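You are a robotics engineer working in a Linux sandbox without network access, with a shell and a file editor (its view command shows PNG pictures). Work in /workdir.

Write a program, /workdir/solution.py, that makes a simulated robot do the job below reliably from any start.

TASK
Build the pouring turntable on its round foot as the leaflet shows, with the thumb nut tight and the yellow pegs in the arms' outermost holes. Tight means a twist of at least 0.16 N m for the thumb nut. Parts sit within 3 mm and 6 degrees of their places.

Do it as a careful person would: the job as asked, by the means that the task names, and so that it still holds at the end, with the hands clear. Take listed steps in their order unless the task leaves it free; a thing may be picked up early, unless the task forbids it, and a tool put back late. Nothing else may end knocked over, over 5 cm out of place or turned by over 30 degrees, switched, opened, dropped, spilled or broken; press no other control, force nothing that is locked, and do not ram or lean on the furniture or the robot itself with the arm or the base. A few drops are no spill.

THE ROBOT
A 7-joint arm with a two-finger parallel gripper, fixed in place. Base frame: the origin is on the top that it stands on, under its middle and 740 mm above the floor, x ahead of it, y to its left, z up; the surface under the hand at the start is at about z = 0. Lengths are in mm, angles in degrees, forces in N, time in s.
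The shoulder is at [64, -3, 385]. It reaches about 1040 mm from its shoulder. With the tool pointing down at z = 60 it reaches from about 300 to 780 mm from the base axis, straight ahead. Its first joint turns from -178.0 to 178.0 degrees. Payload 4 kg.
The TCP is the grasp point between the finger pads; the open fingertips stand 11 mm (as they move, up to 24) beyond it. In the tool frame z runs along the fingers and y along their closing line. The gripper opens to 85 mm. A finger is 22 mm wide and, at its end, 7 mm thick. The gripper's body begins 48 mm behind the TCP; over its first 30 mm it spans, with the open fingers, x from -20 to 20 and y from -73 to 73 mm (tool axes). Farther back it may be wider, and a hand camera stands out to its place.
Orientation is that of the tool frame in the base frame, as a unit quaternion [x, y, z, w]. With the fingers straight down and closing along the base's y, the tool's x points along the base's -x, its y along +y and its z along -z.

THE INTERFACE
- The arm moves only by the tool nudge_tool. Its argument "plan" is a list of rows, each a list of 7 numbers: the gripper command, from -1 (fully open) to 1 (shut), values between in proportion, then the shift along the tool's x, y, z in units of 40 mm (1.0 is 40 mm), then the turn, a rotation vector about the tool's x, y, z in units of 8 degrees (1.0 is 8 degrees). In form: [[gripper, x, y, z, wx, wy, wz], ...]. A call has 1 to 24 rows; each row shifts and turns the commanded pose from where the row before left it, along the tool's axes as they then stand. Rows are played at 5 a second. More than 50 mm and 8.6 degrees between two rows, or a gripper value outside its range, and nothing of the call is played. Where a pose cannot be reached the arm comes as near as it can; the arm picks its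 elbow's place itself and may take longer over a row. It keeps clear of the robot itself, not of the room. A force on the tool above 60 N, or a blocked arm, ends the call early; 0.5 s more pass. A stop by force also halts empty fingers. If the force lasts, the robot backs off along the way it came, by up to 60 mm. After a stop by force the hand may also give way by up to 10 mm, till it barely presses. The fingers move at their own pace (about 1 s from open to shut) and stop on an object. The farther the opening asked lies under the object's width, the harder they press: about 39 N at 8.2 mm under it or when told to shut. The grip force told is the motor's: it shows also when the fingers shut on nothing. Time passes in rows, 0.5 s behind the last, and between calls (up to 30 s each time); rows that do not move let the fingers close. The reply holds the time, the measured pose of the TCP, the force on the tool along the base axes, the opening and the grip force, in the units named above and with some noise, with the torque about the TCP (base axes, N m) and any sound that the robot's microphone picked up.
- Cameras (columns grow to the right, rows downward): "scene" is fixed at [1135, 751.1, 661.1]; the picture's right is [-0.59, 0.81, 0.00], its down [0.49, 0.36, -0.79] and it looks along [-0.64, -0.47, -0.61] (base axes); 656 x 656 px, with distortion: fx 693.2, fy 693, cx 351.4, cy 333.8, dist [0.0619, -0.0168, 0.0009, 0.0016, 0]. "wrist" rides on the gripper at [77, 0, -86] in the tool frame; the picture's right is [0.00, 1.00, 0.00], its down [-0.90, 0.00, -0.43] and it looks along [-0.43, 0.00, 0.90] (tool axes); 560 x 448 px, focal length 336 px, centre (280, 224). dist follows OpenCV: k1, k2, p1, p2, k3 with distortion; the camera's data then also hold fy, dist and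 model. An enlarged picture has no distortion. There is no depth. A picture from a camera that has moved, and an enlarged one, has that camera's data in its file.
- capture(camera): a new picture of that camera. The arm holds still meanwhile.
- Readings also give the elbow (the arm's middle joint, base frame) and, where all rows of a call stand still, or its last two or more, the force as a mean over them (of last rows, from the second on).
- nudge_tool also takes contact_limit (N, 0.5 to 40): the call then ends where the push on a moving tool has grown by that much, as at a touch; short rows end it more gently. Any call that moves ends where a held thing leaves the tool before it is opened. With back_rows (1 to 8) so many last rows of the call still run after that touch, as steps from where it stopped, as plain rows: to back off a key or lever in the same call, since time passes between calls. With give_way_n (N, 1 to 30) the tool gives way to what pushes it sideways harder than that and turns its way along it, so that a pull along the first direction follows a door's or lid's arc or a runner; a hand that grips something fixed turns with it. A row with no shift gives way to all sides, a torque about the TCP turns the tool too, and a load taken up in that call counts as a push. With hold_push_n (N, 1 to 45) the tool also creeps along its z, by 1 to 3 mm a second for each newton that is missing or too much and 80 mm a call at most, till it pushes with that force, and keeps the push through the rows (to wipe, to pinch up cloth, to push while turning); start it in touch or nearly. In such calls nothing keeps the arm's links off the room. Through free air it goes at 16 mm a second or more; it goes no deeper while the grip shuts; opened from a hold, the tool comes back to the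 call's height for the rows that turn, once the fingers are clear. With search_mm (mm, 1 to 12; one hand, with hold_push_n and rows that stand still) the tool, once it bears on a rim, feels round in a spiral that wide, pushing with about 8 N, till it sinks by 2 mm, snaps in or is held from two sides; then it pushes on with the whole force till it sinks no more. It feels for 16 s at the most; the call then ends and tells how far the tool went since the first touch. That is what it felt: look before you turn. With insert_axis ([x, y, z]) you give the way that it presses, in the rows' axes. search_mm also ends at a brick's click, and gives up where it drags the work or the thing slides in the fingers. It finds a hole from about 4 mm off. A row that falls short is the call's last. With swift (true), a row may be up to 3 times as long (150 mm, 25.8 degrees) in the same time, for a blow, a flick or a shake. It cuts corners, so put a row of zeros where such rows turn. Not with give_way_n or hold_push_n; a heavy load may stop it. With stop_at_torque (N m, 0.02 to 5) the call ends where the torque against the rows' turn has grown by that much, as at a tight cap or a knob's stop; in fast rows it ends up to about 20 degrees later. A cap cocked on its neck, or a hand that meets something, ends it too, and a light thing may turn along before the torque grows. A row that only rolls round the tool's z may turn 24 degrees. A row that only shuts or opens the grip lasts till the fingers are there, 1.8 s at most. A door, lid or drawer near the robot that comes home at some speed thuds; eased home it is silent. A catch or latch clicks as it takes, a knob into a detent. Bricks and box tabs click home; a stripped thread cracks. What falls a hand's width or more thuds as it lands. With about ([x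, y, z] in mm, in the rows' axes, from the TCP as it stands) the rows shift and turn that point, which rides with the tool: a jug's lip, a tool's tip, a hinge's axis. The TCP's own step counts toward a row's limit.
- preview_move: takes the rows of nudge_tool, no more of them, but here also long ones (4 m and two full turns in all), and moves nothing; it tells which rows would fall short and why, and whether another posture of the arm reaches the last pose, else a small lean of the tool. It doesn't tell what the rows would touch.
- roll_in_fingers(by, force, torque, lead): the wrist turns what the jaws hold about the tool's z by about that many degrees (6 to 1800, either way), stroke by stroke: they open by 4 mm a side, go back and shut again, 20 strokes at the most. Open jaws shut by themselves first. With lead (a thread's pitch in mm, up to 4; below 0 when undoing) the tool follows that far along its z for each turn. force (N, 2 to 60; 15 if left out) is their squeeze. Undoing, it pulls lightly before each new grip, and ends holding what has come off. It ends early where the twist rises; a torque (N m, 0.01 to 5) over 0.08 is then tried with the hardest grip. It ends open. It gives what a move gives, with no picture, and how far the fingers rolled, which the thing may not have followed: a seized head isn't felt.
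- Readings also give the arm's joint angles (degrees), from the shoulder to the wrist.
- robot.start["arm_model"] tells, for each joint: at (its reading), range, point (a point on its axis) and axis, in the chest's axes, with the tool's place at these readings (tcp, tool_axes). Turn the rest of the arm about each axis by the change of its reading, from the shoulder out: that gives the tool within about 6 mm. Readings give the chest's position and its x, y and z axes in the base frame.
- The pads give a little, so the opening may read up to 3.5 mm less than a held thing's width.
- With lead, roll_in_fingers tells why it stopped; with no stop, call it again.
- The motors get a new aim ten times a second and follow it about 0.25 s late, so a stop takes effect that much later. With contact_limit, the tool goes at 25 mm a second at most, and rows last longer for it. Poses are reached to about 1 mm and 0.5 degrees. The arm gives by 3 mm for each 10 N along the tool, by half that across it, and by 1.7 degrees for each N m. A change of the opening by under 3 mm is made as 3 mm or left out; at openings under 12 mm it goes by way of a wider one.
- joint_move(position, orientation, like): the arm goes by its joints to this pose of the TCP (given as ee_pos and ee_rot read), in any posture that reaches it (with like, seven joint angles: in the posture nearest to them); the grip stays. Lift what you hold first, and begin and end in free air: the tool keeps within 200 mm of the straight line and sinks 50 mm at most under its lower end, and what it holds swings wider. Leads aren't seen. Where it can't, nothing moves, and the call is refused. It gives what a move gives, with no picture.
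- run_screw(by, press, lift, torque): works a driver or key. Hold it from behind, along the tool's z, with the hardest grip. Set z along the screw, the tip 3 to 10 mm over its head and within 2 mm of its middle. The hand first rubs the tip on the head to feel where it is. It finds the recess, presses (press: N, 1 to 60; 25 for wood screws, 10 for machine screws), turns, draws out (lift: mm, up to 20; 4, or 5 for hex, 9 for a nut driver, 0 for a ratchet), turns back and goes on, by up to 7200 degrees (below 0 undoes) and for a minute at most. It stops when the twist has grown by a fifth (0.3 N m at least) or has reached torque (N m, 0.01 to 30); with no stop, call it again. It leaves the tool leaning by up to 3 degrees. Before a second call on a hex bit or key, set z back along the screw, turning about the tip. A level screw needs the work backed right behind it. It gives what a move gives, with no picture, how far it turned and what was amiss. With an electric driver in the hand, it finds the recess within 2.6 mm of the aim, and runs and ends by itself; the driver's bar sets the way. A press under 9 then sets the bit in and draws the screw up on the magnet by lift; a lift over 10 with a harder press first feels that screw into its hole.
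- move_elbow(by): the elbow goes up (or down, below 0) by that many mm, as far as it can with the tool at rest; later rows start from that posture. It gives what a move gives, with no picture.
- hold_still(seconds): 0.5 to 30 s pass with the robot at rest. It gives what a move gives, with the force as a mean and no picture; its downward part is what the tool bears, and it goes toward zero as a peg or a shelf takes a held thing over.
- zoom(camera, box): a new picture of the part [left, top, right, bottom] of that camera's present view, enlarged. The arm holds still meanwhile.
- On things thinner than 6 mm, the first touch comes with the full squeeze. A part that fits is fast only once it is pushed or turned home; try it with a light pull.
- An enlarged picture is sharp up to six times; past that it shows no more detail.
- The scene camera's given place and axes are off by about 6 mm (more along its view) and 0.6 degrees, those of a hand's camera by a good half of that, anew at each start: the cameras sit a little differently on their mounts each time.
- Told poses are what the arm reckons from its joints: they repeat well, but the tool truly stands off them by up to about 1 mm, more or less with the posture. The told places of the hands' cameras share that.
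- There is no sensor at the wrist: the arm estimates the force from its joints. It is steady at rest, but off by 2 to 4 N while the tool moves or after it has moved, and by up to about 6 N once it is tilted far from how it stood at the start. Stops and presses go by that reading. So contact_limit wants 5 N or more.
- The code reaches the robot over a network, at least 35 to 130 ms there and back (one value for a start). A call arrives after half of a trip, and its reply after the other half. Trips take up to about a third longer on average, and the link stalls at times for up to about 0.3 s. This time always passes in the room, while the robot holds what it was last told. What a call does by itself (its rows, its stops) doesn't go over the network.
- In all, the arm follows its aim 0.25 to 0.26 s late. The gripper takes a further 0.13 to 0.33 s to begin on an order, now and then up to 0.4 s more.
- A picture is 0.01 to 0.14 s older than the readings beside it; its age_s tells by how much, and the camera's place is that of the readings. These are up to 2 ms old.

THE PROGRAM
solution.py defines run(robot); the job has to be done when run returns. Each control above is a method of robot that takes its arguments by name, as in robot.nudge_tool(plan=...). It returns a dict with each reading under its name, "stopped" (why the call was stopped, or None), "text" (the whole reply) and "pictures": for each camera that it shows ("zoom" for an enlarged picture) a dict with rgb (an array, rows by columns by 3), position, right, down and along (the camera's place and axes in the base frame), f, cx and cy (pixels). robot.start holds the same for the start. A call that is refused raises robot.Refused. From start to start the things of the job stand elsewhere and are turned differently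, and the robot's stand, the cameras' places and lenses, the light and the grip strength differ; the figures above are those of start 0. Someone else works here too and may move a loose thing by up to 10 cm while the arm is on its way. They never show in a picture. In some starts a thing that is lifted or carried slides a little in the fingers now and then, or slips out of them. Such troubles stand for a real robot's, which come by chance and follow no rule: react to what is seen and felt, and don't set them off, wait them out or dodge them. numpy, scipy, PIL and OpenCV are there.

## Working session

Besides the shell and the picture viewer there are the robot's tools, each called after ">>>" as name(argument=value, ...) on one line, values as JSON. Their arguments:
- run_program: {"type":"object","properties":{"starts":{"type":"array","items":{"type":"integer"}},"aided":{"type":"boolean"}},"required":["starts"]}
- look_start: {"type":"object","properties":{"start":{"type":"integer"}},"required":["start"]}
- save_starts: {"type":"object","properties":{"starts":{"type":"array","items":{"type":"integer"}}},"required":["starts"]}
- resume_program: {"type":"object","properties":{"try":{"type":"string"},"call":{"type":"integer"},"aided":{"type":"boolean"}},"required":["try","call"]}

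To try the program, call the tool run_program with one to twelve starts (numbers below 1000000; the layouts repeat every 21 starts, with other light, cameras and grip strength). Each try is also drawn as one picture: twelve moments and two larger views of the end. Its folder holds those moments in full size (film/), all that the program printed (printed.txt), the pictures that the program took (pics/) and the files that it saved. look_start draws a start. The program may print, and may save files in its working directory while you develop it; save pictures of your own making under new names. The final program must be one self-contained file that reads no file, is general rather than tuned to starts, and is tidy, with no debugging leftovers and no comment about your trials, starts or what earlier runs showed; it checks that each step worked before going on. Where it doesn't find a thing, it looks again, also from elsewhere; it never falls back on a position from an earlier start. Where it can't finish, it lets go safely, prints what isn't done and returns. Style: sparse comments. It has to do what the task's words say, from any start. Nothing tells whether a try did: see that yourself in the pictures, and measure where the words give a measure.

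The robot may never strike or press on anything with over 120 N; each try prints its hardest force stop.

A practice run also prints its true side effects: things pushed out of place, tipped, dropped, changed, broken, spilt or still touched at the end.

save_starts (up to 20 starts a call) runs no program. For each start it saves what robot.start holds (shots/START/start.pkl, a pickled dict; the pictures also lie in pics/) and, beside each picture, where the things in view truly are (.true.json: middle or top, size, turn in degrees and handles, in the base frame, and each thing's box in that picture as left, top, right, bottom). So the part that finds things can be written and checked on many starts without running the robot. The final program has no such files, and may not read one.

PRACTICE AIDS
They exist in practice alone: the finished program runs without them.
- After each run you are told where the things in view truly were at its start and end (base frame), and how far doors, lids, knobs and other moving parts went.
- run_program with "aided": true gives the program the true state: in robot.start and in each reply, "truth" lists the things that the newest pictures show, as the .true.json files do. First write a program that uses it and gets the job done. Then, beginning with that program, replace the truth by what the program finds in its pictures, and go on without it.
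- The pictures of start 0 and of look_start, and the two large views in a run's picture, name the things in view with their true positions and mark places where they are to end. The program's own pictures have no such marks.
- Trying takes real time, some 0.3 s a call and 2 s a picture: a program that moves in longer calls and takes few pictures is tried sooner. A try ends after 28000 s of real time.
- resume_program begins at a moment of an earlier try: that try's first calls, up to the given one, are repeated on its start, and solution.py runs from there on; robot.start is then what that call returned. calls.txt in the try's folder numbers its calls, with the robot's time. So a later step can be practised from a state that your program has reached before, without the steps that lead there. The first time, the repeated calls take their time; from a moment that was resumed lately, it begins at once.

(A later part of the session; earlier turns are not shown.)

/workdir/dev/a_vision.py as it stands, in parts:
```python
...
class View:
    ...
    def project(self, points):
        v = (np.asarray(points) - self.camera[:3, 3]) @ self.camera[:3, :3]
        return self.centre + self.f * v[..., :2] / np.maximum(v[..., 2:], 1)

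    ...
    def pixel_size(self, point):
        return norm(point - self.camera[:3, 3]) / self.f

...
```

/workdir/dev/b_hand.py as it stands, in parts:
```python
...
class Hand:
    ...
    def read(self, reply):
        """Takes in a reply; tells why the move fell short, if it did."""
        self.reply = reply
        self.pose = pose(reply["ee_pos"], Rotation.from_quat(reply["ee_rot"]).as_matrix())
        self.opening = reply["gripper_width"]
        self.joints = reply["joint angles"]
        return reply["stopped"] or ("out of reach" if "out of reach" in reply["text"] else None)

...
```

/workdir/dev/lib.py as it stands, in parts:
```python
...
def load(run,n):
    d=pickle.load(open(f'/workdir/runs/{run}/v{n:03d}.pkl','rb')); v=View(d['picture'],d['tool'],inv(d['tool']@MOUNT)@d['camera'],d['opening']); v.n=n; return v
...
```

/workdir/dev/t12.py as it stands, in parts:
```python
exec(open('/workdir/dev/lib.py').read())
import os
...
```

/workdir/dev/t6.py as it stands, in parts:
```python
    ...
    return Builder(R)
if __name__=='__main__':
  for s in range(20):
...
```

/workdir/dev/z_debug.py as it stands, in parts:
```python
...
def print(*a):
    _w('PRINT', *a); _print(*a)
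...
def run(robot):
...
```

>>> run_program(starts=[0,1,2,3,4,5], aided=true)

```text
start 0: the program ran to its end; ended at 277 s after 154 calls; force stops 0; side effects: none; picture: runs/021_start0/film.png
truly, at the start (base frame, mm): turntable foot middle [437.0, 211.0, 52.0], turned 170.0 degrees; brass spacer middle [273.0, 385.0, 15.0], turned 171.0 degrees; thrust bearing middle [262.0, 316.0, 15.0], turned 171.0 degrees; turntable hub middle [248.0, 227.0, 27.0], turned -169.0 degrees; drip guard middle [121.0, 251.0, 16.0], turned -179.0 degrees; short turntable arm middle [774.0, 273.0, 15.0], turned -74.0 degrees; long turntable arm middle [851.0, 295.0, 15.0], turned -74.0 degrees; steel washer middle [188.0, 403.0, 19.0], turned 171.0 degrees; canvas peg middle [658.0, 334.0, 34.0], turned -164.0 degrees; canvas peg middle [674.0, 277.0, 34.0], turned -164.0 degrees; canvas peg middle [690.0, 219.0, 34.0], turned -164.0 degrees; canvas peg middle [707.0, 161.0, 34.0], turned -164.0 degrees; thumb nut middle [103.0, 401.0, 16.0], turned 171.0 degrees; parts board middle [174.0, 299.0, 9.0], turned 171.0 degrees
truly, at the end (base frame, mm): turntable foot middle [437.0, 211.0, 52.0], turned 170.0 degrees; brass spacer middle [256.0, 61.0, 11.0], turned 174.0 degrees; thrust bearing middle [262.0, 316.0, 15.0], turned 171.0 degrees; turntable hub middle [248.0, 227.0, 27.0], turned -169.0 degrees; drip guard middle [121.0, 251.0, 16.0], turned -179.0 degrees; short turntable arm middle [774.0, 273.0, 15.0], turned -74.0 degrees; long turntable arm middle [851.0, 295.0, 15.0], turned -74.0 degrees; steel washer middle [188.0, 403.0, 19.0], turned 171.0 degrees; canvas peg middle [658.0, 334.0, 34.0], turned -164.0 degrees; canvas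 peg middle [674.0, 277.0, 34.0], turned -164.0 degrees; canvas peg middle [690.0, 219.0, 34.0], turned -164.0 degrees; canvas peg middle [707.0, 161.0, 34.0], turned -164.0 degrees; thumb nut middle [103.0, 401.0, 16.0], turned 171.0 degrees; parts board middle [174.0, 299.0, 9.0], turned 171.0 degrees
brass spacer: the brass spacer is not where it was seen
brass spacer: the hand did not get there (stopped in row 13: the held thing left the tool; the commanded pose is now the measured one)
brass spacer: the brass spacer was not found
brass spacer: the brass spacer was not found
brass spacer: the brass spacer was not found
DROPTEST []

start 1: the program ran to its end; ended at 615 s after 374 calls; force stops 0; side effects: sp bearing was dropped, not set down; picture: runs/021_start1/film.png
truly, at the start (base frame, mm): turntable foot middle [451.0, 271.0, 52.0], turned -155.0 degrees; brass spacer middle [198.0, 422.0, 15.0], turned -178.0 degrees; thrust bearing middle [200.0, 352.0, 15.0], turned -178.0 degrees; turntable hub middle [204.0, 262.0, 27.0], turned -158.0 degrees; drip guard middle [74.0, 262.0, 16.0], turned -168.0 degrees; short turntable arm middle [741.0, 255.0, 15.0], turned -89.0 degrees; long turntable arm middle [821.0, 257.0, 15.0], turned -89.0 degrees; steel washer middle [110.0, 423.0, 19.0], turned -178.0 degrees; canvas peg middle [644.0, 342.0, 34.0], turned -179.0 degrees; canvas peg middle [645.0, 282.0, 34.0], turned -179.0 degrees; canvas peg middle [647.0, 222.0, 34.0], turned -179.0 degrees; canvas peg middle [648.0, 162.0, 34.0], turned -179.0 degrees; thumb nut middle [28.0, 405.0, 16.0], turned -178.0 degrees; parts board middle [117.0, 319.0, 9.0], turned -178.0 degrees
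truly, at the end (base frame, mm): turntable foot middle [451.0, 271.0, 52.0], turned -155.0 degrees; brass spacer middle [452.0, 271.0, 34.0], turned -179.0 degrees; thrust bearing middle [310.0, 238.0, 17.0], turned 27.0 degrees; turntable hub middle [190.0, 248.0, 27.0], turned -165.0 degrees; drip guard middle [66.0, 263.0, 16.0], turned -173.0 degrees; short turntable arm middle [741.0, 255.0, 15.0], turned -89.0 degrees; long turntable arm middle [821.0, 257.0, 15.0], turned -89.0 degrees; steel washer middle [112.0, 425.0, 19.0], turned -178.0 degrees; canvas peg middle [644.0, 342.0, 34.0], turned -179.0 degrees; canvas peg middle [645.0, 282.0, 34.0], turned -179.0 degrees; canvas peg middle [647.0, 222.0, 34.0], turned -179.0 degrees; canvas peg middle [648.0, 163.0, 34.0], turned -179.0 degrees; thumb nut middle [34.0, 412.0, 16.0], turned 175.0 degrees; parts board middle [111.0, 316.0, 9.0], turned 175.0 degrees; turntable leaflet middle [414.0, -43.0, 133.0], turned -179.0 degrees; parts board middle [731.0, 255.0, 12.0], turned -179.0 degrees
thrust bearing: the fingers missed the thrust bearing
thrust bearing: the fingers missed the thrust bearing
thrust bearing: the fingers missed the thrust bearing
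thrust bearing: the thrust bearing is not where it was seen
thrust bearing: the thrust bearing is not where it was seen
thrust bearing: the fingers missed the thrust bearing
thrust bearing: the thrust bearing is not where it was seen
thrust bearing: the fingers missed the thrust bearing
thrust bearing: the thrust bearing is not where it was seen
thrust bearing: the fingers missed the thrust bearing
thrust bearing: the thrust bearing is not where it was seen
thrust bearing: the thrust bearing was not found
thrust bearing: the thrust bearing was not found
thrust bearing: the thrust bearing was not found
DROPTEST [('thrust bearing', True), ('thrust bearing', True), ('thrust bearing', False)]

start 2: the program ran to its end; ended at 397 s after 272 calls; force stops 0; side effects: sp bearing was dropped, not set down; picture: runs/021_start2/film.png
truly, at the start (base frame, mm): turntable foot middle [410.0, 261.0, 52.0], turned 151.0 degrees; brass spacer middle [229.0, 405.0, 15.0], turned 173.0 degrees; thrust bearing middle [221.0, 336.0, 15.0], turned 173.0 degrees; turntable hub middle [210.0, 246.0, 27.0], turned -167.0 degrees; drip guard middle [81.0, 267.0, 16.0], turned -177.0 degrees; short turntable arm middle [749.0, 250.0, 15.0], turned -83.0 degrees; long turntable arm middle [828.0, 260.0, 15.0], turned -83.0 degrees; steel washer middle [143.0, 421.0, 19.0], turned 173.0 degrees; canvas peg middle [643.0, 328.0, 34.0], turned -173.0 degrees; canvas peg middle [651.0, 269.0, 34.0], turned -173.0 degrees; canvas peg middle [658.0, 209.0, 34.0], turned -173.0 degrees; canvas peg middle [665.0, 150.0, 34.0], turned -173.0 degrees; thumb nut middle [59.0, 416.0, 16.0], turned 173.0 degrees; turntable leaflet middle [466.0, -66.0, 133.0], turned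 174.0 degrees; parts board middle [739.0, 249.0, 12.0], turned -173.0 degrees
truly, at the end (base frame, mm): turntable foot middle [410.0, 261.0, 52.0], turned 151.0 degrees; brass spacer middle [409.0, 261.0, 34.0], turned -146.0 degrees; thrust bearing middle [410.0, 261.0, 46.0], turned -167.0 degrees; turntable hub middle [210.0, 246.0, 27.0], turned -167.0 degrees; drip guard middle [81.0, 267.0, 16.0], turned -177.0 degrees; short turntable arm middle [749.0, 250.0, 15.0], turned -83.0 degrees; long turntable arm middle [828.0, 260.0, 15.0], turned -83.0 degrees; steel washer middle [143.0, 421.0, 19.0], turned 173.0 degrees; canvas peg middle [643.0, 328.0, 34.0], turned -173.0 degrees; canvas peg middle [651.0, 269.0, 34.0], turned -173.0 degrees; canvas peg middle [658.0, 209.0, 34.0], turned -173.0 degrees; canvas peg middle [665.0, 150.0, 34.0], turned -173.0 degrees; thumb nut middle [59.0, 416.0, 16.0], turned 173.0 degrees; parts board middle [133.0, 316.0, 9.0], turned 173.0 degrees; turntable leaflet middle [466.0, -66.0, 133.0], turned 174.0 degrees; parts board middle [739.0, 249.0, 12.0], turned -173.0 degrees
thrust bearing: the fingers missed the thrust bearing
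thrust bearing: the fingers missed the thrust bearing
thrust bearing: the thrust bearing did not go down
DROPTEST [('brass spacer', True), ('brass spacer', True), ('brass spacer', True), ('brass spacer', True), ('thrust bearing', True), ('thrust bearing', True), ('thrust bearing', True), ('thrust bearing', True)]

start 3: the program ran to its end; ended at 726 s after 349 calls; force stops 0; side effects: none; picture: runs/021_start3/film.png
truly, at the start (base frame, mm): turntable foot middle [479.0, 218.0, 52.0], turned -157.0 degrees; brass spacer middle [260.0, 389.0, 15.0], turned 171.0 degrees; thrust bearing middle [250.0, 320.0, 15.0], turned 171.0 degrees; turntable hub middle [236.0, 231.0, 27.0], turned -169.0 degrees; drip guard middle [108.0, 256.0, 16.0], turned -179.0 degrees; short turntable arm middle [776.0, 323.0, 15.0], turned -85.0 degrees; long turntable arm middle [856.0, 329.0, 15.0], turned -85.0 degrees; steel washer middle [175.0, 408.0, 19.0], turned 171.0 degrees; canvas peg middle [674.0, 404.0, 34.0], turned -175.0 degrees; canvas peg middle [679.0, 344.0, 34.0], turned -175.0 degrees; canvas peg middle [684.0, 285.0, 34.0], turned -175.0 degrees; canvas peg middle [689.0, 225.0, 34.0], turned -175.0 degrees; thumb nut middle [91.0, 405.0, 16.0], turned 171.0 degrees; parts board middle [161.0, 303.0, 9.0], turned 171.0 degrees
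truly, at the end (base frame, mm): turntable foot middle [479.0, 218.0, 52.0], turned -157.0 degrees; turntable hub middle [479.0, 218.0, 69.0], turned -116.0 degrees; drip guard middle [479.0, 218.0, 68.0], turned 154.0 degrees; short turntable arm middle [479.0, 218.0, 82.0], turned 63.0 degrees; long turntable arm middle [570.0, 105.0, 49.0], turned -36.0 degrees; steel washer middle [175.0, 408.0, 19.0], turned 171.0 degrees; canvas peg middle [674.0, 404.0, 34.0], turned -175.0 degrees; canvas peg middle [679.0, 344.0, 34.0], turned -175.0 degrees; canvas peg middle [684.0, 285.0, 34.0], turned -175.0 degrees; canvas peg middle [689.0, 225.0, 34.0], turned -175.0 degrees; thumb nut middle [91.0, 405.0, 16.0], turned 171.0 degrees; turntable leaflet middle [445.0, -61.0, 133.0], turned 177.0 degrees; parts board middle [766.0, 322.0, 12.0], turned -175.0 degrees
short arm: the fingers missed the short arm
long arm: the long arm was not found
long arm: the long arm was not found
long arm: the long arm was not found
DROPTEST [('short arm', True), ('short arm', True), ('short arm', True), ('long arm', True), ('long arm', False)]

start 4: the program ran to its end; ended at 1190 s after 782 calls; force stops 1, the hardest at 60 N; side effects: none; picture: runs/021_start4/film.png
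truly, at the start (base frame, mm): turntable foot middle [401.0, 225.0, 52.0], turned 174.0 degrees; brass spacer middle [226.0, 415.0, 15.0], turned -180.0 degrees; thrust bearing middle [226.0, 345.0, 15.0], turned -180.0 degrees; turntable hub middle [227.0, 255.0, 27.0], turned -160.0 degrees; drip guard middle [97.0, 260.0, 16.0], turned -170.0 degrees; short turntable arm middle [747.0, 258.0, 15.0], turned -95.0 degrees; long turntable arm middle [827.0, 251.0, 15.0], turned -95.0 degrees; steel washer middle [139.0, 420.0, 19.0], turned -180.0 degrees; canvas peg middle [661.0, 355.0, 34.0], turned 175.0 degrees; canvas peg middle [655.0, 296.0, 34.0], turned 175.0 degrees; canvas peg middle [650.0, 236.0, 34.0], turned 175.0 degrees; canvas peg middle [645.0, 176.0, 34.0], turned 175.0 degrees; thumb nut middle [56.0, 405.0, 16.0], turned -180.0 degrees; turntable leaflet middle [459.0, -76.0, 133.0], turned 177.0 degrees
truly, at the end (base frame, mm): 
steel washer: the fingers missed the steel washer
steel washer: the fingers met something beside the steel washer
steel washer: the fingers missed the steel washer
steel washer: the fingers missed the steel washer
steel washer: the fingers missed the steel washer
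steel washer: the fingers missed the steel washer
steel washer: the fingers missed the steel washer
steel washer: the fingers missed the steel washer
steel washer: the fingers missed the steel washer
steel washer: the fingers missed the steel washer
steel washer: the fingers missed the steel washer
steel washer: the fingers missed the steel washer
steel washer: the fingers met something beside the steel washer
steel washer: the fingers missed the steel washer
steel washer: the hand did not get there (out of reach)
steel washer: the fingers missed the steel washer
steel washer: the hand did not get there (out of reach)
steel washer: the steel washer is not where it was seen
steel washer: the hand did not get there (stopped in row 21: the force on the tool passed its limit at 60 N (the readings are from after the stop); the commanded pose is now the measured one)
steel washer: the steel washer was not found
steel washer: the steel washer was not found
thumb nut: the upturned nut is not where it was seen
thumb nut: the upturned nut is not where it was seen
thumb nut: the hand did not get there (stopped in row 3: the force on the tool changed by as much as was asked; the commanded pose now lies on the row's line, as far along as the tool got)
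thumb nut: the upturned nut is not where it was seen
thumb nut: the thumb nut is not where it was seen
thumb nut: the thumb nut is not where it was seen
thumb nut: the thumb nut is not where it was seen
thumb nut: the thumb nut is not where it was seen
thumb nut: the thumb nut is not where it was seen
thumb nut: the thumb nut is not where it was seen
thumb nut: the thumb nut is not where it was seen
thumb nut: the upturned nut is not where it was seen
thumb nut: the thumb nut is not where it was seen
thumb nut: the thumb nut is not where it was seen
DROPTEST [('steel washer', True), ('steel washer', True), ('steel washer', True), ('thumb nut', False)]

start 5: the program ran to its end; ended at 1102 s after 585 calls; force stops 0; side effects: none; picture: runs/021_start5/film.png
truly, at the start (base frame, mm): turntable foot middle [424.0, 251.0, 52.0], turned -175.0 degrees; brass spacer middle [222.0, 406.0, 15.0], turned 173.0 degrees; thrust bearing middle [214.0, 336.0, 15.0], turned 173.0 degrees; turntable hub middle [203.0, 247.0, 27.0], turned -167.0 degrees; drip guard middle [75.0, 267.0, 16.0], turned -177.0 degrees; short turntable arm middle [743.0, 288.0, 15.0], turned -87.0 degrees; long turntable arm middle [823.0, 292.0, 15.0], turned -87.0 degrees; steel washer middle [136.0, 421.0, 19.0], turned 173.0 degrees; canvas peg middle [644.0, 373.0, 34.0], turned -177.0 degrees; canvas peg middle [647.0, 313.0, 34.0], turned -177.0 degrees; canvas peg middle [650.0, 253.0, 34.0], turned -177.0 degrees; canvas peg middle [654.0, 193.0, 34.0], turned -177.0 degrees; thumb nut middle [52.0, 416.0, 16.0], turned 173.0 degrees; parts board middle [126.0, 316.0, 9.0], turned 173.0 degrees
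truly, at the end (base frame, mm): turntable foot middle [424.0, 251.0, 52.0], turned -175.0 degrees; drip guard middle [424.0, 251.0, 68.0], turned 163.0 degrees; short turntable arm middle [424.0, 251.0, 81.0], turned -108.0 degrees; long turntable arm middle [424.0, 251.0, 81.0], turned 163.0 degrees; steel washer middle [424.0, 251.0, 89.0], turned 149.0 degrees; canvas peg middle [644.0, 373.0, 34.0], turned -177.0 degrees; canvas peg middle [404.0, 72.0, 9.0], turned -105.0 degrees; canvas peg middle [400.0, 163.0, 9.0], turned 56.0 degrees; canvas peg middle [397.0, 169.0, 98.0], turned -124.0 degrees; thumb nut middle [52.0, 416.0, 16.0], turned 173.0 degrees; turntable leaflet middle [384.0, -59.0, 133.0], turned -178.0 degrees; parts board middle [126.0, 316.0, 9.0], turned 173.0 degrees; parts board middle [734.0, 287.0, 12.0], turned -177.0 degrees
peg: the hand did not get there (stopped in row 2: the force on the tool changed by as much as was asked; the commanded pose now lies on the row's line, as far along as the tool got)
peg: the fallen peg is not where it was seen
peg: the fallen peg is not where it was seen
peg: the hand did not get there (stopped in row 3: the force on the tool changed by as much as was asked; the commanded pose now lies on the row's line, as far along as the tool got)
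peg: the hand did not get there (stopped in row 3: the force on the tool changed by as much as was asked; the commanded pose now lies on the row's line, as far along as the tool got)
peg: the fallen peg is not where it was seen
peg: the hand did not get there (stopped in row 3: the force on the tool changed by as much as was asked; the commanded pose now lies on the row's line, as far along as the tool got)
peg: the fingers met something beside the fallen peg
peg: the hand did not get there (stopped in row 3: the force on the tool changed by as much as was asked; the commanded pose now lies on the row's line, as far along as the tool got)
peg: the fingers met something beside the fallen peg
DROPTEST [('peg', True), ('peg', True), ('peg', True), ('peg', True), ('peg', True), ('peg', True)]
```

```bash
cd /workdir; for s in 0 1 2 3 4 5; do echo "== $s"; grep -E '^\* (DROP|RESULT)' runs/021_start$s/log.txt | sed -E 's/\.0//g; s/ +/ /g; s/\* //' | awk '/^DROP/{printf "%s", $0; next}{print " => " $(NF-2), $NF}' | cut -c1-260; echo; done; grep -E 'picked|thud' runs/021_start0/log.txt | cut -c1-200
```

```text
== 0

== 1
DROP thrust bearing 0 row 0 of 4 from [235. 337. 175.] axis [452. 271.] truth [([252, 330, 12], -166, 25)] next v 16 t 68.8 => True 111.2
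DROP thrust bearing 1 row 6 of 8 from [435. 245. 175.] axis [452. 271.] truth [([649, 79, 6], 69, 0)] next v 26 t 122 => True 163.5
DROP thrust bearing 2 row 5 of 8 from [408. 261. 175.] axis [452. 271.] truth [([310, 238, 17], 27, 90)] next v 35 t 175.8 => False 614.7

== 2
DROP brass spacer 0 row 4 of 7 from [371. 266. 175.] axis [409. 261.] truth [] next v 10 t 42 => True 61.2
DROP brass spacer 1 row 5 of 7 from [399. 237. 175.] axis [409. 261.] truth [([477, 146, 6], -158, 0)] next v 15 t 73.7 => True 92.4
DROP brass spacer 2 row 1 of 5 from [286. 349. 175.] axis [409. 261.] truth [([285, 362, 6], -154, 0)] next v 20 t 104.3 => True 121.2
DROP brass spacer 3 row 0 of 4 from [257. 377. 175.] axis [409. 261.] truth [([262, 371, 15], -145, 0)] next v 25 t 130 => True 160.1
DROP thrust bearing 0 row 3 of 7 from [339. 267. 175.] axis [409. 261.] truth [] next v 36 t 182.3 => True 199.7
DROP thrust bearing 1 row 4 of 7 from [368. 250. 175.] axis [409. 261.] truth [([364, 235, 21], 39, 171)] next v 41 t 209.4 => True 228.1
DROP thrust bearing 2 row 4 of 7 from [369. 252. 175.] axis [409. 261.] truth [([351, 247, 20], 147, 171)] next v 46 t 238.9 => True 290.6
DROP thrust bearing 3 row 6 of 7 from [400. 235. 146.] axis [409. 261.] truth [([370, 124, 6], -154, 0)] next v 55 t 301.4 => True 396.2

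== 3
DROP short arm 0 row 6 of 9 from [535. 190. 175.] axis [479. 217.] truth [([585, 193, 11], -126, 176)] next v 35 t 161.7 => True 189.9
DROP short arm 1 row 7 of 8 from [509. 172. 141.] axis [479. 217.] truth [([531, 200, 67], 62, 175)] next v 40 t 206.6 => True 229.9
DROP short arm 2 row 2 of 6 from [571. 210. 170.] axis [479. 217.] truth [([633, 180, 11], 96, 19)] next v 45 t 240.9 => True 367.2
DROP long arm 0 row 4 of 8 from [506. 219. 173.] axis [478. 217.] truth [([615, 269, 6], 94, 0)] next v 71 t 409.5 => True 437.3
DROP long arm 1 row 5 of 9 from [501. 217. 173.] axis [478. 217.] truth [([570, 105, 49], -36, 160)] next v 76 t 450.5 => False 725.4

== 4
DROP steel washer 0 row 3 of 7 from [250. 321. 175.] axis [400. 224.] truth [([277, 302, 8], 151, 27)] next v 52 t 242.5 => True 376.2
DROP steel washer 1 row 6 of 10 from [333. 249. 175.] axis [400. 224.] truth [([342, 242, 88], 104, 0)] next v 77 t 387.6 => True 673.8
DROP steel washer 2 row 2 of 6 from [223. 346. 175.] axis [400. 224.] truth [([314, 245, 8], 86, 155)] next v 128 t 687.9 => True 804.2
DROP thumb nut 0 row 7 of 11 from [321. 244. 175.] axis [400. 224.] truth [] next v 162 t 832.9 => False 1189.7

== 5
DROP peg 0 row 7 of 8 from [386. 156. 139.] axis [424. 250.] truth [([644, 373, 34], -177, 0), ([647, 313, 34], -177, 0), ([650, 253, 34], -177, 0), ([288, 150, 9], -94, 90)] next v 56 t 269.8 => True 293.6
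DROP peg 1 row 4 of 8 from [464. 167. 175.] axis [424. 250.] truth [([644, 373, 34], -177, 0), ([405, 74, 9], -113, 90), ([650, 253, 34], -177, 0), ([288, 150, 9], -94, 90)] next v 62 t 304.9 => True 328.7
DROP peg 2 row 0 of 4 from [616. 187. 175.] axis [424. 250.] truth [([644, 373, 34], -177, 0), ([405, 74, 9], -113, 90), ([454, 161, 9], -79, 90), ([288, 150, 9], -94, 90)] next v 68 t 338.7 => True 437.9
DROP peg 3 row 3 of 7 from [502. 172. 175.] axis [424. 250.] truth [([644, 373, 34], -177, 0), ([404, 72, 9], -105, 90), ([301, 126, 9], -176, 90), ([339, 110, 9], 175, 90)] next v 78 t 449.9 => True 537.2
DROP peg 4 row 6 of 8 from [388. 156. 175.] axis [424. 250.] truth [([644, 373, 34], -177, 0), ([404, 72, 9], -105, 90), ([288, 196, 9], -94, 90), ([339, 110, 9], 175, 90)] next v 88 t 550 => True 647.1
DROP peg 5 row 5 of 8 from [426. 161. 175.] axis [424. 250.] truth [([644, 373, 34], -177, 0), ([404, 72, 9], -105, 90), ([400, 163, 9], 56, 90), ([313, 110, 9], 0, 90)] next v 98 t 660.9 => True 1100.8

* picked brass spacer 22.8 [-0.19 -0.23  5.74] lean 0.0 bend 20.9 part [222.8 417.3  21. ]
  >> t 51.6 [425.8, 188.3, 150.1] yaw 64 F [0.5, -1.1, 0.3] w 0.0 j [34, 35, 10, 112, -10, 32, 46] !! ['heard: thud', 'stopped in row 13: the held thing left the tool; the commanded pose is now the me
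```

```bash
cd /workdir; sed -n '/DROP steel washer 1/,/RESULT steel washer 1/p' runs/021_start4/log.txt | grep -E '^\*|PRINT|fit v' | awk '/fit v/{last=$0; next}{if(last)print last; last=""; print}' | cut -c1-150 | sed -E 's/ +/ /g' | head -42; echo; sed -n '/DROP thumb nut 0/,$p' runs/021_start4/log.txt | grep -E '^\*|PRINT|fit v' | cut -c1-130 | sed -E 's/ +/ /g' | head -24
```

```text
* DROP steel washer 1 row 6 of 10 from [333. 249. 175.] axis [400. 224.] truth [([342.0, 242.0, 88.0], 104.0, 0)] next v 77 t 387.6
* ==== install steel washer state_6.pkl t 387.6
 fit v80 steel washer: [341.92 241.23 90.12] yaw -0.0 tilt 0.0 score 0.98 [1. 1. 0.95]
* picked steel washer 0.0 [ 0.08 -0.13 -0.04] lean 0.0 bend 20.6 part [341.9 241.2 90.1]
PRINT steel washer: the fingers missed the steel washer
 fit v84 steel washer: [343.89 238.27 90.02] yaw -0.0 tilt 0.0 score 0.97 [1. 0.99 0.93]
* picked steel washer 0.0 [ 0.11 0.43 -0.04] lean 0.0 bend 20.5 part [343.9 238.3 90. ]
PRINT steel washer: the fingers missed the steel washer
 fit v88 steel washer: [341.73 231.79 90.1 ] yaw -0.0 tilt 0.0 score 0.98 [1. 1. 0.95]
* picked steel washer 0.0 [ 0.07 -0.39 -4.02] lean 0.0 bend 19.8 part [341.7 231.8 87.3]
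PRINT steel washer: the fingers missed the steel washer
 fit v92 steel washer: [332.86 242.89 90.11] yaw -0.0 tilt 0.0 score 0.97 [1. 1. 0.92]
* picked steel washer 0.0 [-0.36 0.31 -0.33] lean 0.0 bend 19.9 part [332.9 242.9 90.1]
PRINT steel washer: the fingers missed the steel washer
 fit v96 steel washer: [334.04 241.25 90.06] yaw -0.0 tilt 0.0 score 0.97 [1. 0.99 0.93]
* picked steel washer 0.0 [ 0.16 -0.45 0.22] lean 0.0 bend 19.8 part [334. 241.2 90.1]
PRINT steel washer: the fingers missed the steel washer
 fit v100 steel washer: [331. 231.22 90.07] yaw -0.0 tilt 0.0 score 0.97 [1. 1. 0.92]
* picked steel washer 0.0 [-0.1 -0.62 0.11] lean 0.0 bend 18.6 part [331. 231.2 90.1]
PRINT steel washer: the fingers missed the steel washer
 fit v104 steel washer: [333.81 229.27 90.05] yaw -0.0 tilt 0.0 score 0.99 [1. 0.98 0.98]
* picked steel washer 0.0 [ 0.29 -0.27 -0.07] lean 0.0 bend 18.8 part [333.8 229.3 90.1]
PRINT steel washer: the fingers missed the steel washer
 fit v108 steel washer: [332.89 224.24 90.13] yaw -0.0 tilt 0.0 score 0.98 [1. 1. 0.93]
PRINT steel washer: the fingers met something beside the steel washer
 fit v112 steel washer: [332.54 224.6 90.06] yaw -0.0 tilt 0.0 score 0.98 [0.98 1. 0.95]
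* picked steel washer 0.0 [-0.44 0.4 0.12] lean 0.0 bend 18.2 part [332.5 224.6 90.1]
PRINT steel washer: the fingers missed the steel washer
 fit v115 steel washer: [284.52 166.94 3.04] yaw -0.0 tilt 0.0 score 0.87 [0.9 1. 0.72]
PRINT steel washer: the hand did not get there (out of reach)
 fit v119 steel washer: [283. 165.94 6.61] yaw 0.0 tilt 0.0 score 0.88 [0.86 0.96 0.83]
* picked steel washer 0.0 [ 0.07 0.55 -0.92] lean 9.5 bend 8.3 part [283. 165.9 3.6]
PRINT steel washer: the fingers missed the steel washer
 fit v122 steel washer: [284.9 166.5 3.04] yaw -0.0 tilt 0.0 score 0.90 [0.88 1. 0.82]
PRINT steel washer: the hand did not get there (out of reach)
 fit v126 steel washer: [283.31 165.33 6.41] yaw -0.0 tilt 0.0 score 0.87 [0.83 0.91 0.85]
* picked steel washer 28.5 [ 1.25 -0.07 -2.56] lean 12.0 bend 11.6 part [283.3 165.3 3.8]
* RESULT steel washer 1 True t 673.8

* DROP thumb nut 0 row 7 of 11 from [321. 244. 175.] axis [400. 224.] truth [] next v 162 t 832.9
* ==== install thumb nut state_7.pkl t 832.9
 fit v164 thumb nut: [310.84 199.2 19.81] yaw 0.0 tilt 0.0 score 0.71 [0.97 0.44]
 fit v164 thumb nut: [311. 199.41 18.93] yaw -0.0 tilt 0.0 score 0.72 [0.97 0.47]
 fit v164 thumb nut: [309.85 198.17 25.75] yaw 0.0 tilt 0.0 score 0.65 [0.65 0.66]
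 fit v164 thumb nut: [308.09 195.37 35.24] yaw -0.0 tilt 0.0 score 0.71 [0.93 0.49]
 fit v164 thumb nut: [312.14 199.87 16.38] yaw 0.8 tilt 16.8 score 0.71 [0.62 0.8 ]
 fit v165 upturned nut: [309.96 198.16 24.36] yaw -0.0 tilt 0.0 score 0.60 [0.72 0.76 0.32]
 fit v165 upturned nut: [310.56 198.89 20.4 ] yaw -0.0 tilt 0.0 score 0.53 [0.6 0.69 0.28]
 fit v165 upturned nut: [309.76 197.68 26.09] yaw 0.0 tilt 0.0 score 0.62 [0.7 0.79 0.36]
 fit v165 upturned nut: [309.46 196.98 28.54] yaw 0.0 tilt 0.0 score 0.60 [0.62 0.82 0.36]
 fit v165 upturned nut: [309.96 198.01 23.63] yaw -2.8 tilt 26.5 score 0.67 [0.5 0.91 0.59]
 fit v166 upturned nut: [308.27 202.76 12.06] yaw 0.0 tilt 0.0 score 0.34 [0.28 0.57 0.17]
 fit v166 upturned nut: [307.37 203.78 10.9 ] yaw -0.2 tilt 10.0 score 0.36 [0.3 0.57 0.2 ]
PRINT thumb nut: the upturned nut is not where it was seen
 fit v169 thumb nut: [310.82 198.82 20.25] yaw 0.0 tilt 0.0 score 0.67 [0.95 0.39]
 fit v169 thumb nut: [310.98 199.05 19.21] yaw -0.0 tilt 0.0 score 0.67 [0.95 0.4 ]
 fit v169 thumb nut: [310.23 197.65 24.82] yaw 0.0 tilt 0.0 score 0.69 [0.95 0.43]
 fit v169 thumb nut: [309.29 195.95 31.77] yaw 0.0 tilt 0.0 score 0.61 [0.75 0.47]
 fit v169 thumb nut: [311.58 198.83 19.77] yaw 1.1 tilt 16.2 score 0.59 [0.68 0.51]
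 fit v170 upturned nut: [310.15 198.04 23.65] yaw -0.0 tilt 0.0 score 0.61 [0.68 0.75 0.41]
 fit v170 upturned nut: [310.78 199.12 18.56] yaw -0.0 tilt 0.0 score 0.53 [0.57 0.59 0.44]
 fit v170 upturned nut: [309.77 197.04 27.53] yaw 0.0 tilt 0.0 score 0.62 [0.7 0.78 0.38]
 fit v170 upturned nut: [309.14 195.94 32.99] yaw 0.0 tilt 0.0 score 0.52 [0.42 0.78 0.35]
```

```bash
cd /workdir; grep -E 'out of reach' runs/021_start4/log.txt | grep '>>' | cut -c1-330; grep -E '60 N' runs/021_start4/log.txt -B3 | cut -c1-200 | head -5; python3 - <<'EOF'
import pickle
d=pickle.load(open('/workdir/shots/0/start.pkl','rb')); m=d['arm_model']; print(m['range']); print(m['at']); print(m['point']); print(m['tcp'])
EOF
cat > dev/t13.py <<'EOF'
exec(open('/workdir/dev/lib.py').read())
def crops(run,p,lo,hi,rad=35):
    out=[]
    for n in range(lo,hi):
        try: v=load(run,n)
        except FileNotFoundError: break
        u=v.project(np.array(p,float)); s=v.pixel_size(np.array(p,float))
        if (u>15).all() and (u<v.size-15).all() and v.clear[int(u[1]),int(u[0])]:
            out.append((s,n,cv2.resize(cv2.getRectSubPix(v.rgb,(int(2*rad/s),)*2,tuple(map(float,u))),(220,220),interpolation=cv2.INTER_CUBIC)))
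    out.sort(key=lambda o:o[0]); ims=[]
    for s,n,im in out[:3]+out[len(out)//2:][:1]+out[-1:]:
        im=np.clip(im*1.2,0,255).astype(np.uint8); cv2.putText(im,f'{run[-7:]} v{n} {s:.2f}',(2,14),0,.45,(0,255,0),1); ims.append(im)
    return np.hstack(ims+[np.zeros((220,220,3),np.uint8)]*(5-len(ims)))
if __name__=='__main__':
    rows=[crops('020_start19',(320,15,11),9,99),crops('021_start0',(256,61,11),14,99),crops('021_start1',(310,238,17),35,140),crops('021_start4',(310,199,14),162,175),crops('021_start3',(570,105,49),76,140,150)]
    Image.fromarray(np.vstack(rows)).save('/workdir/dev/m.png')
EOF
python3 dev/t13.py
```

```text
  >> t 602.4 [287.1, 170.2, 175.7] yaw 68 F [0.0, 0.4, 1.5] w 40.5 j [-25, 56, -85, 144, 86, 51, -53] !! ['out of reach, approached as far as the arm can: row 9 (row 9: joint 4 at its end (1 is at the shoulder); short by 1.0 mm and 8.0 degrees)']
  >> t 649.0 [287.5, 168.2, 175.6] yaw 69 F [-0.3, 1.0, 0.7] w 40.5 j [-26, 56, -85, 145, 86, 50, -50] !! ['out of reach, approached as far as the arm can: row 8 (row 8: joint 4 at its end (1 is at the shoulder); short by 1.0 mm and 3.0 degrees)']
  >> t 704.0 [311.5, 235.5, 60.8] yaw 12 F [0.5, 1.8, 1.6] w 42.9 j [29, 47, -17, 123, 41, 16, -69] !! ["out of reach, approached as far as the arm can: row 1 (row 1: the arm can't take that pose from this posture; short by 0.0 mm and 3.0 degrees)"]
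    scan v134 steel washer: [310. 235.  23.]@0=0.41
    fit v134 steel washer: [310.38 236.78  20.8 ] yaw 0.0 tilt 0.0 score 0.45 [0.4  0.41 0.52]
    fit v134 steel washer: [312.52 244.6   10.21] yaw 0.9 tilt 23.5 score 0.80 [0.95 0.87 0.57]
  >> t 724.3 [309.6, 245.9, 69.8] yaw 14 F [-0.3, -0.2, 0.7] w 39.9 j [26, 47, -23, 121, 46, 22, -73] !! ['stops so far: 1, the hardest at 60 N', 'stopped in row 21: the force on the tool passed its l
PRINT steel washer: the hand did not get there (stopped in row 21: the force on the tool passed its limit at 60 N (the readings are from after the stop); the commanded pose is now the measured one)
[[-175.0, 175.0], [-126.0, 126.0], [-175.0, 175.0], [2.0, 145.0], [-175.0, 175.0], [-117.0, 117.0], [-175.0, 175.0]]
[55.4, 20.01, -6.86, 97.18, 2.62, 62.92, 116.97]
[[60.0, 0.0, -128.3], [64.4, -3.1, 0.0], [110.6, 52.6, 197.7], [145.8, 114.9, 395.6], [224.3, 283.4, 301.2], [267.0, 367.6, 253.0], [266.8, 367.8, 85.6]]
[266.9, 367.9, -56.5]
```

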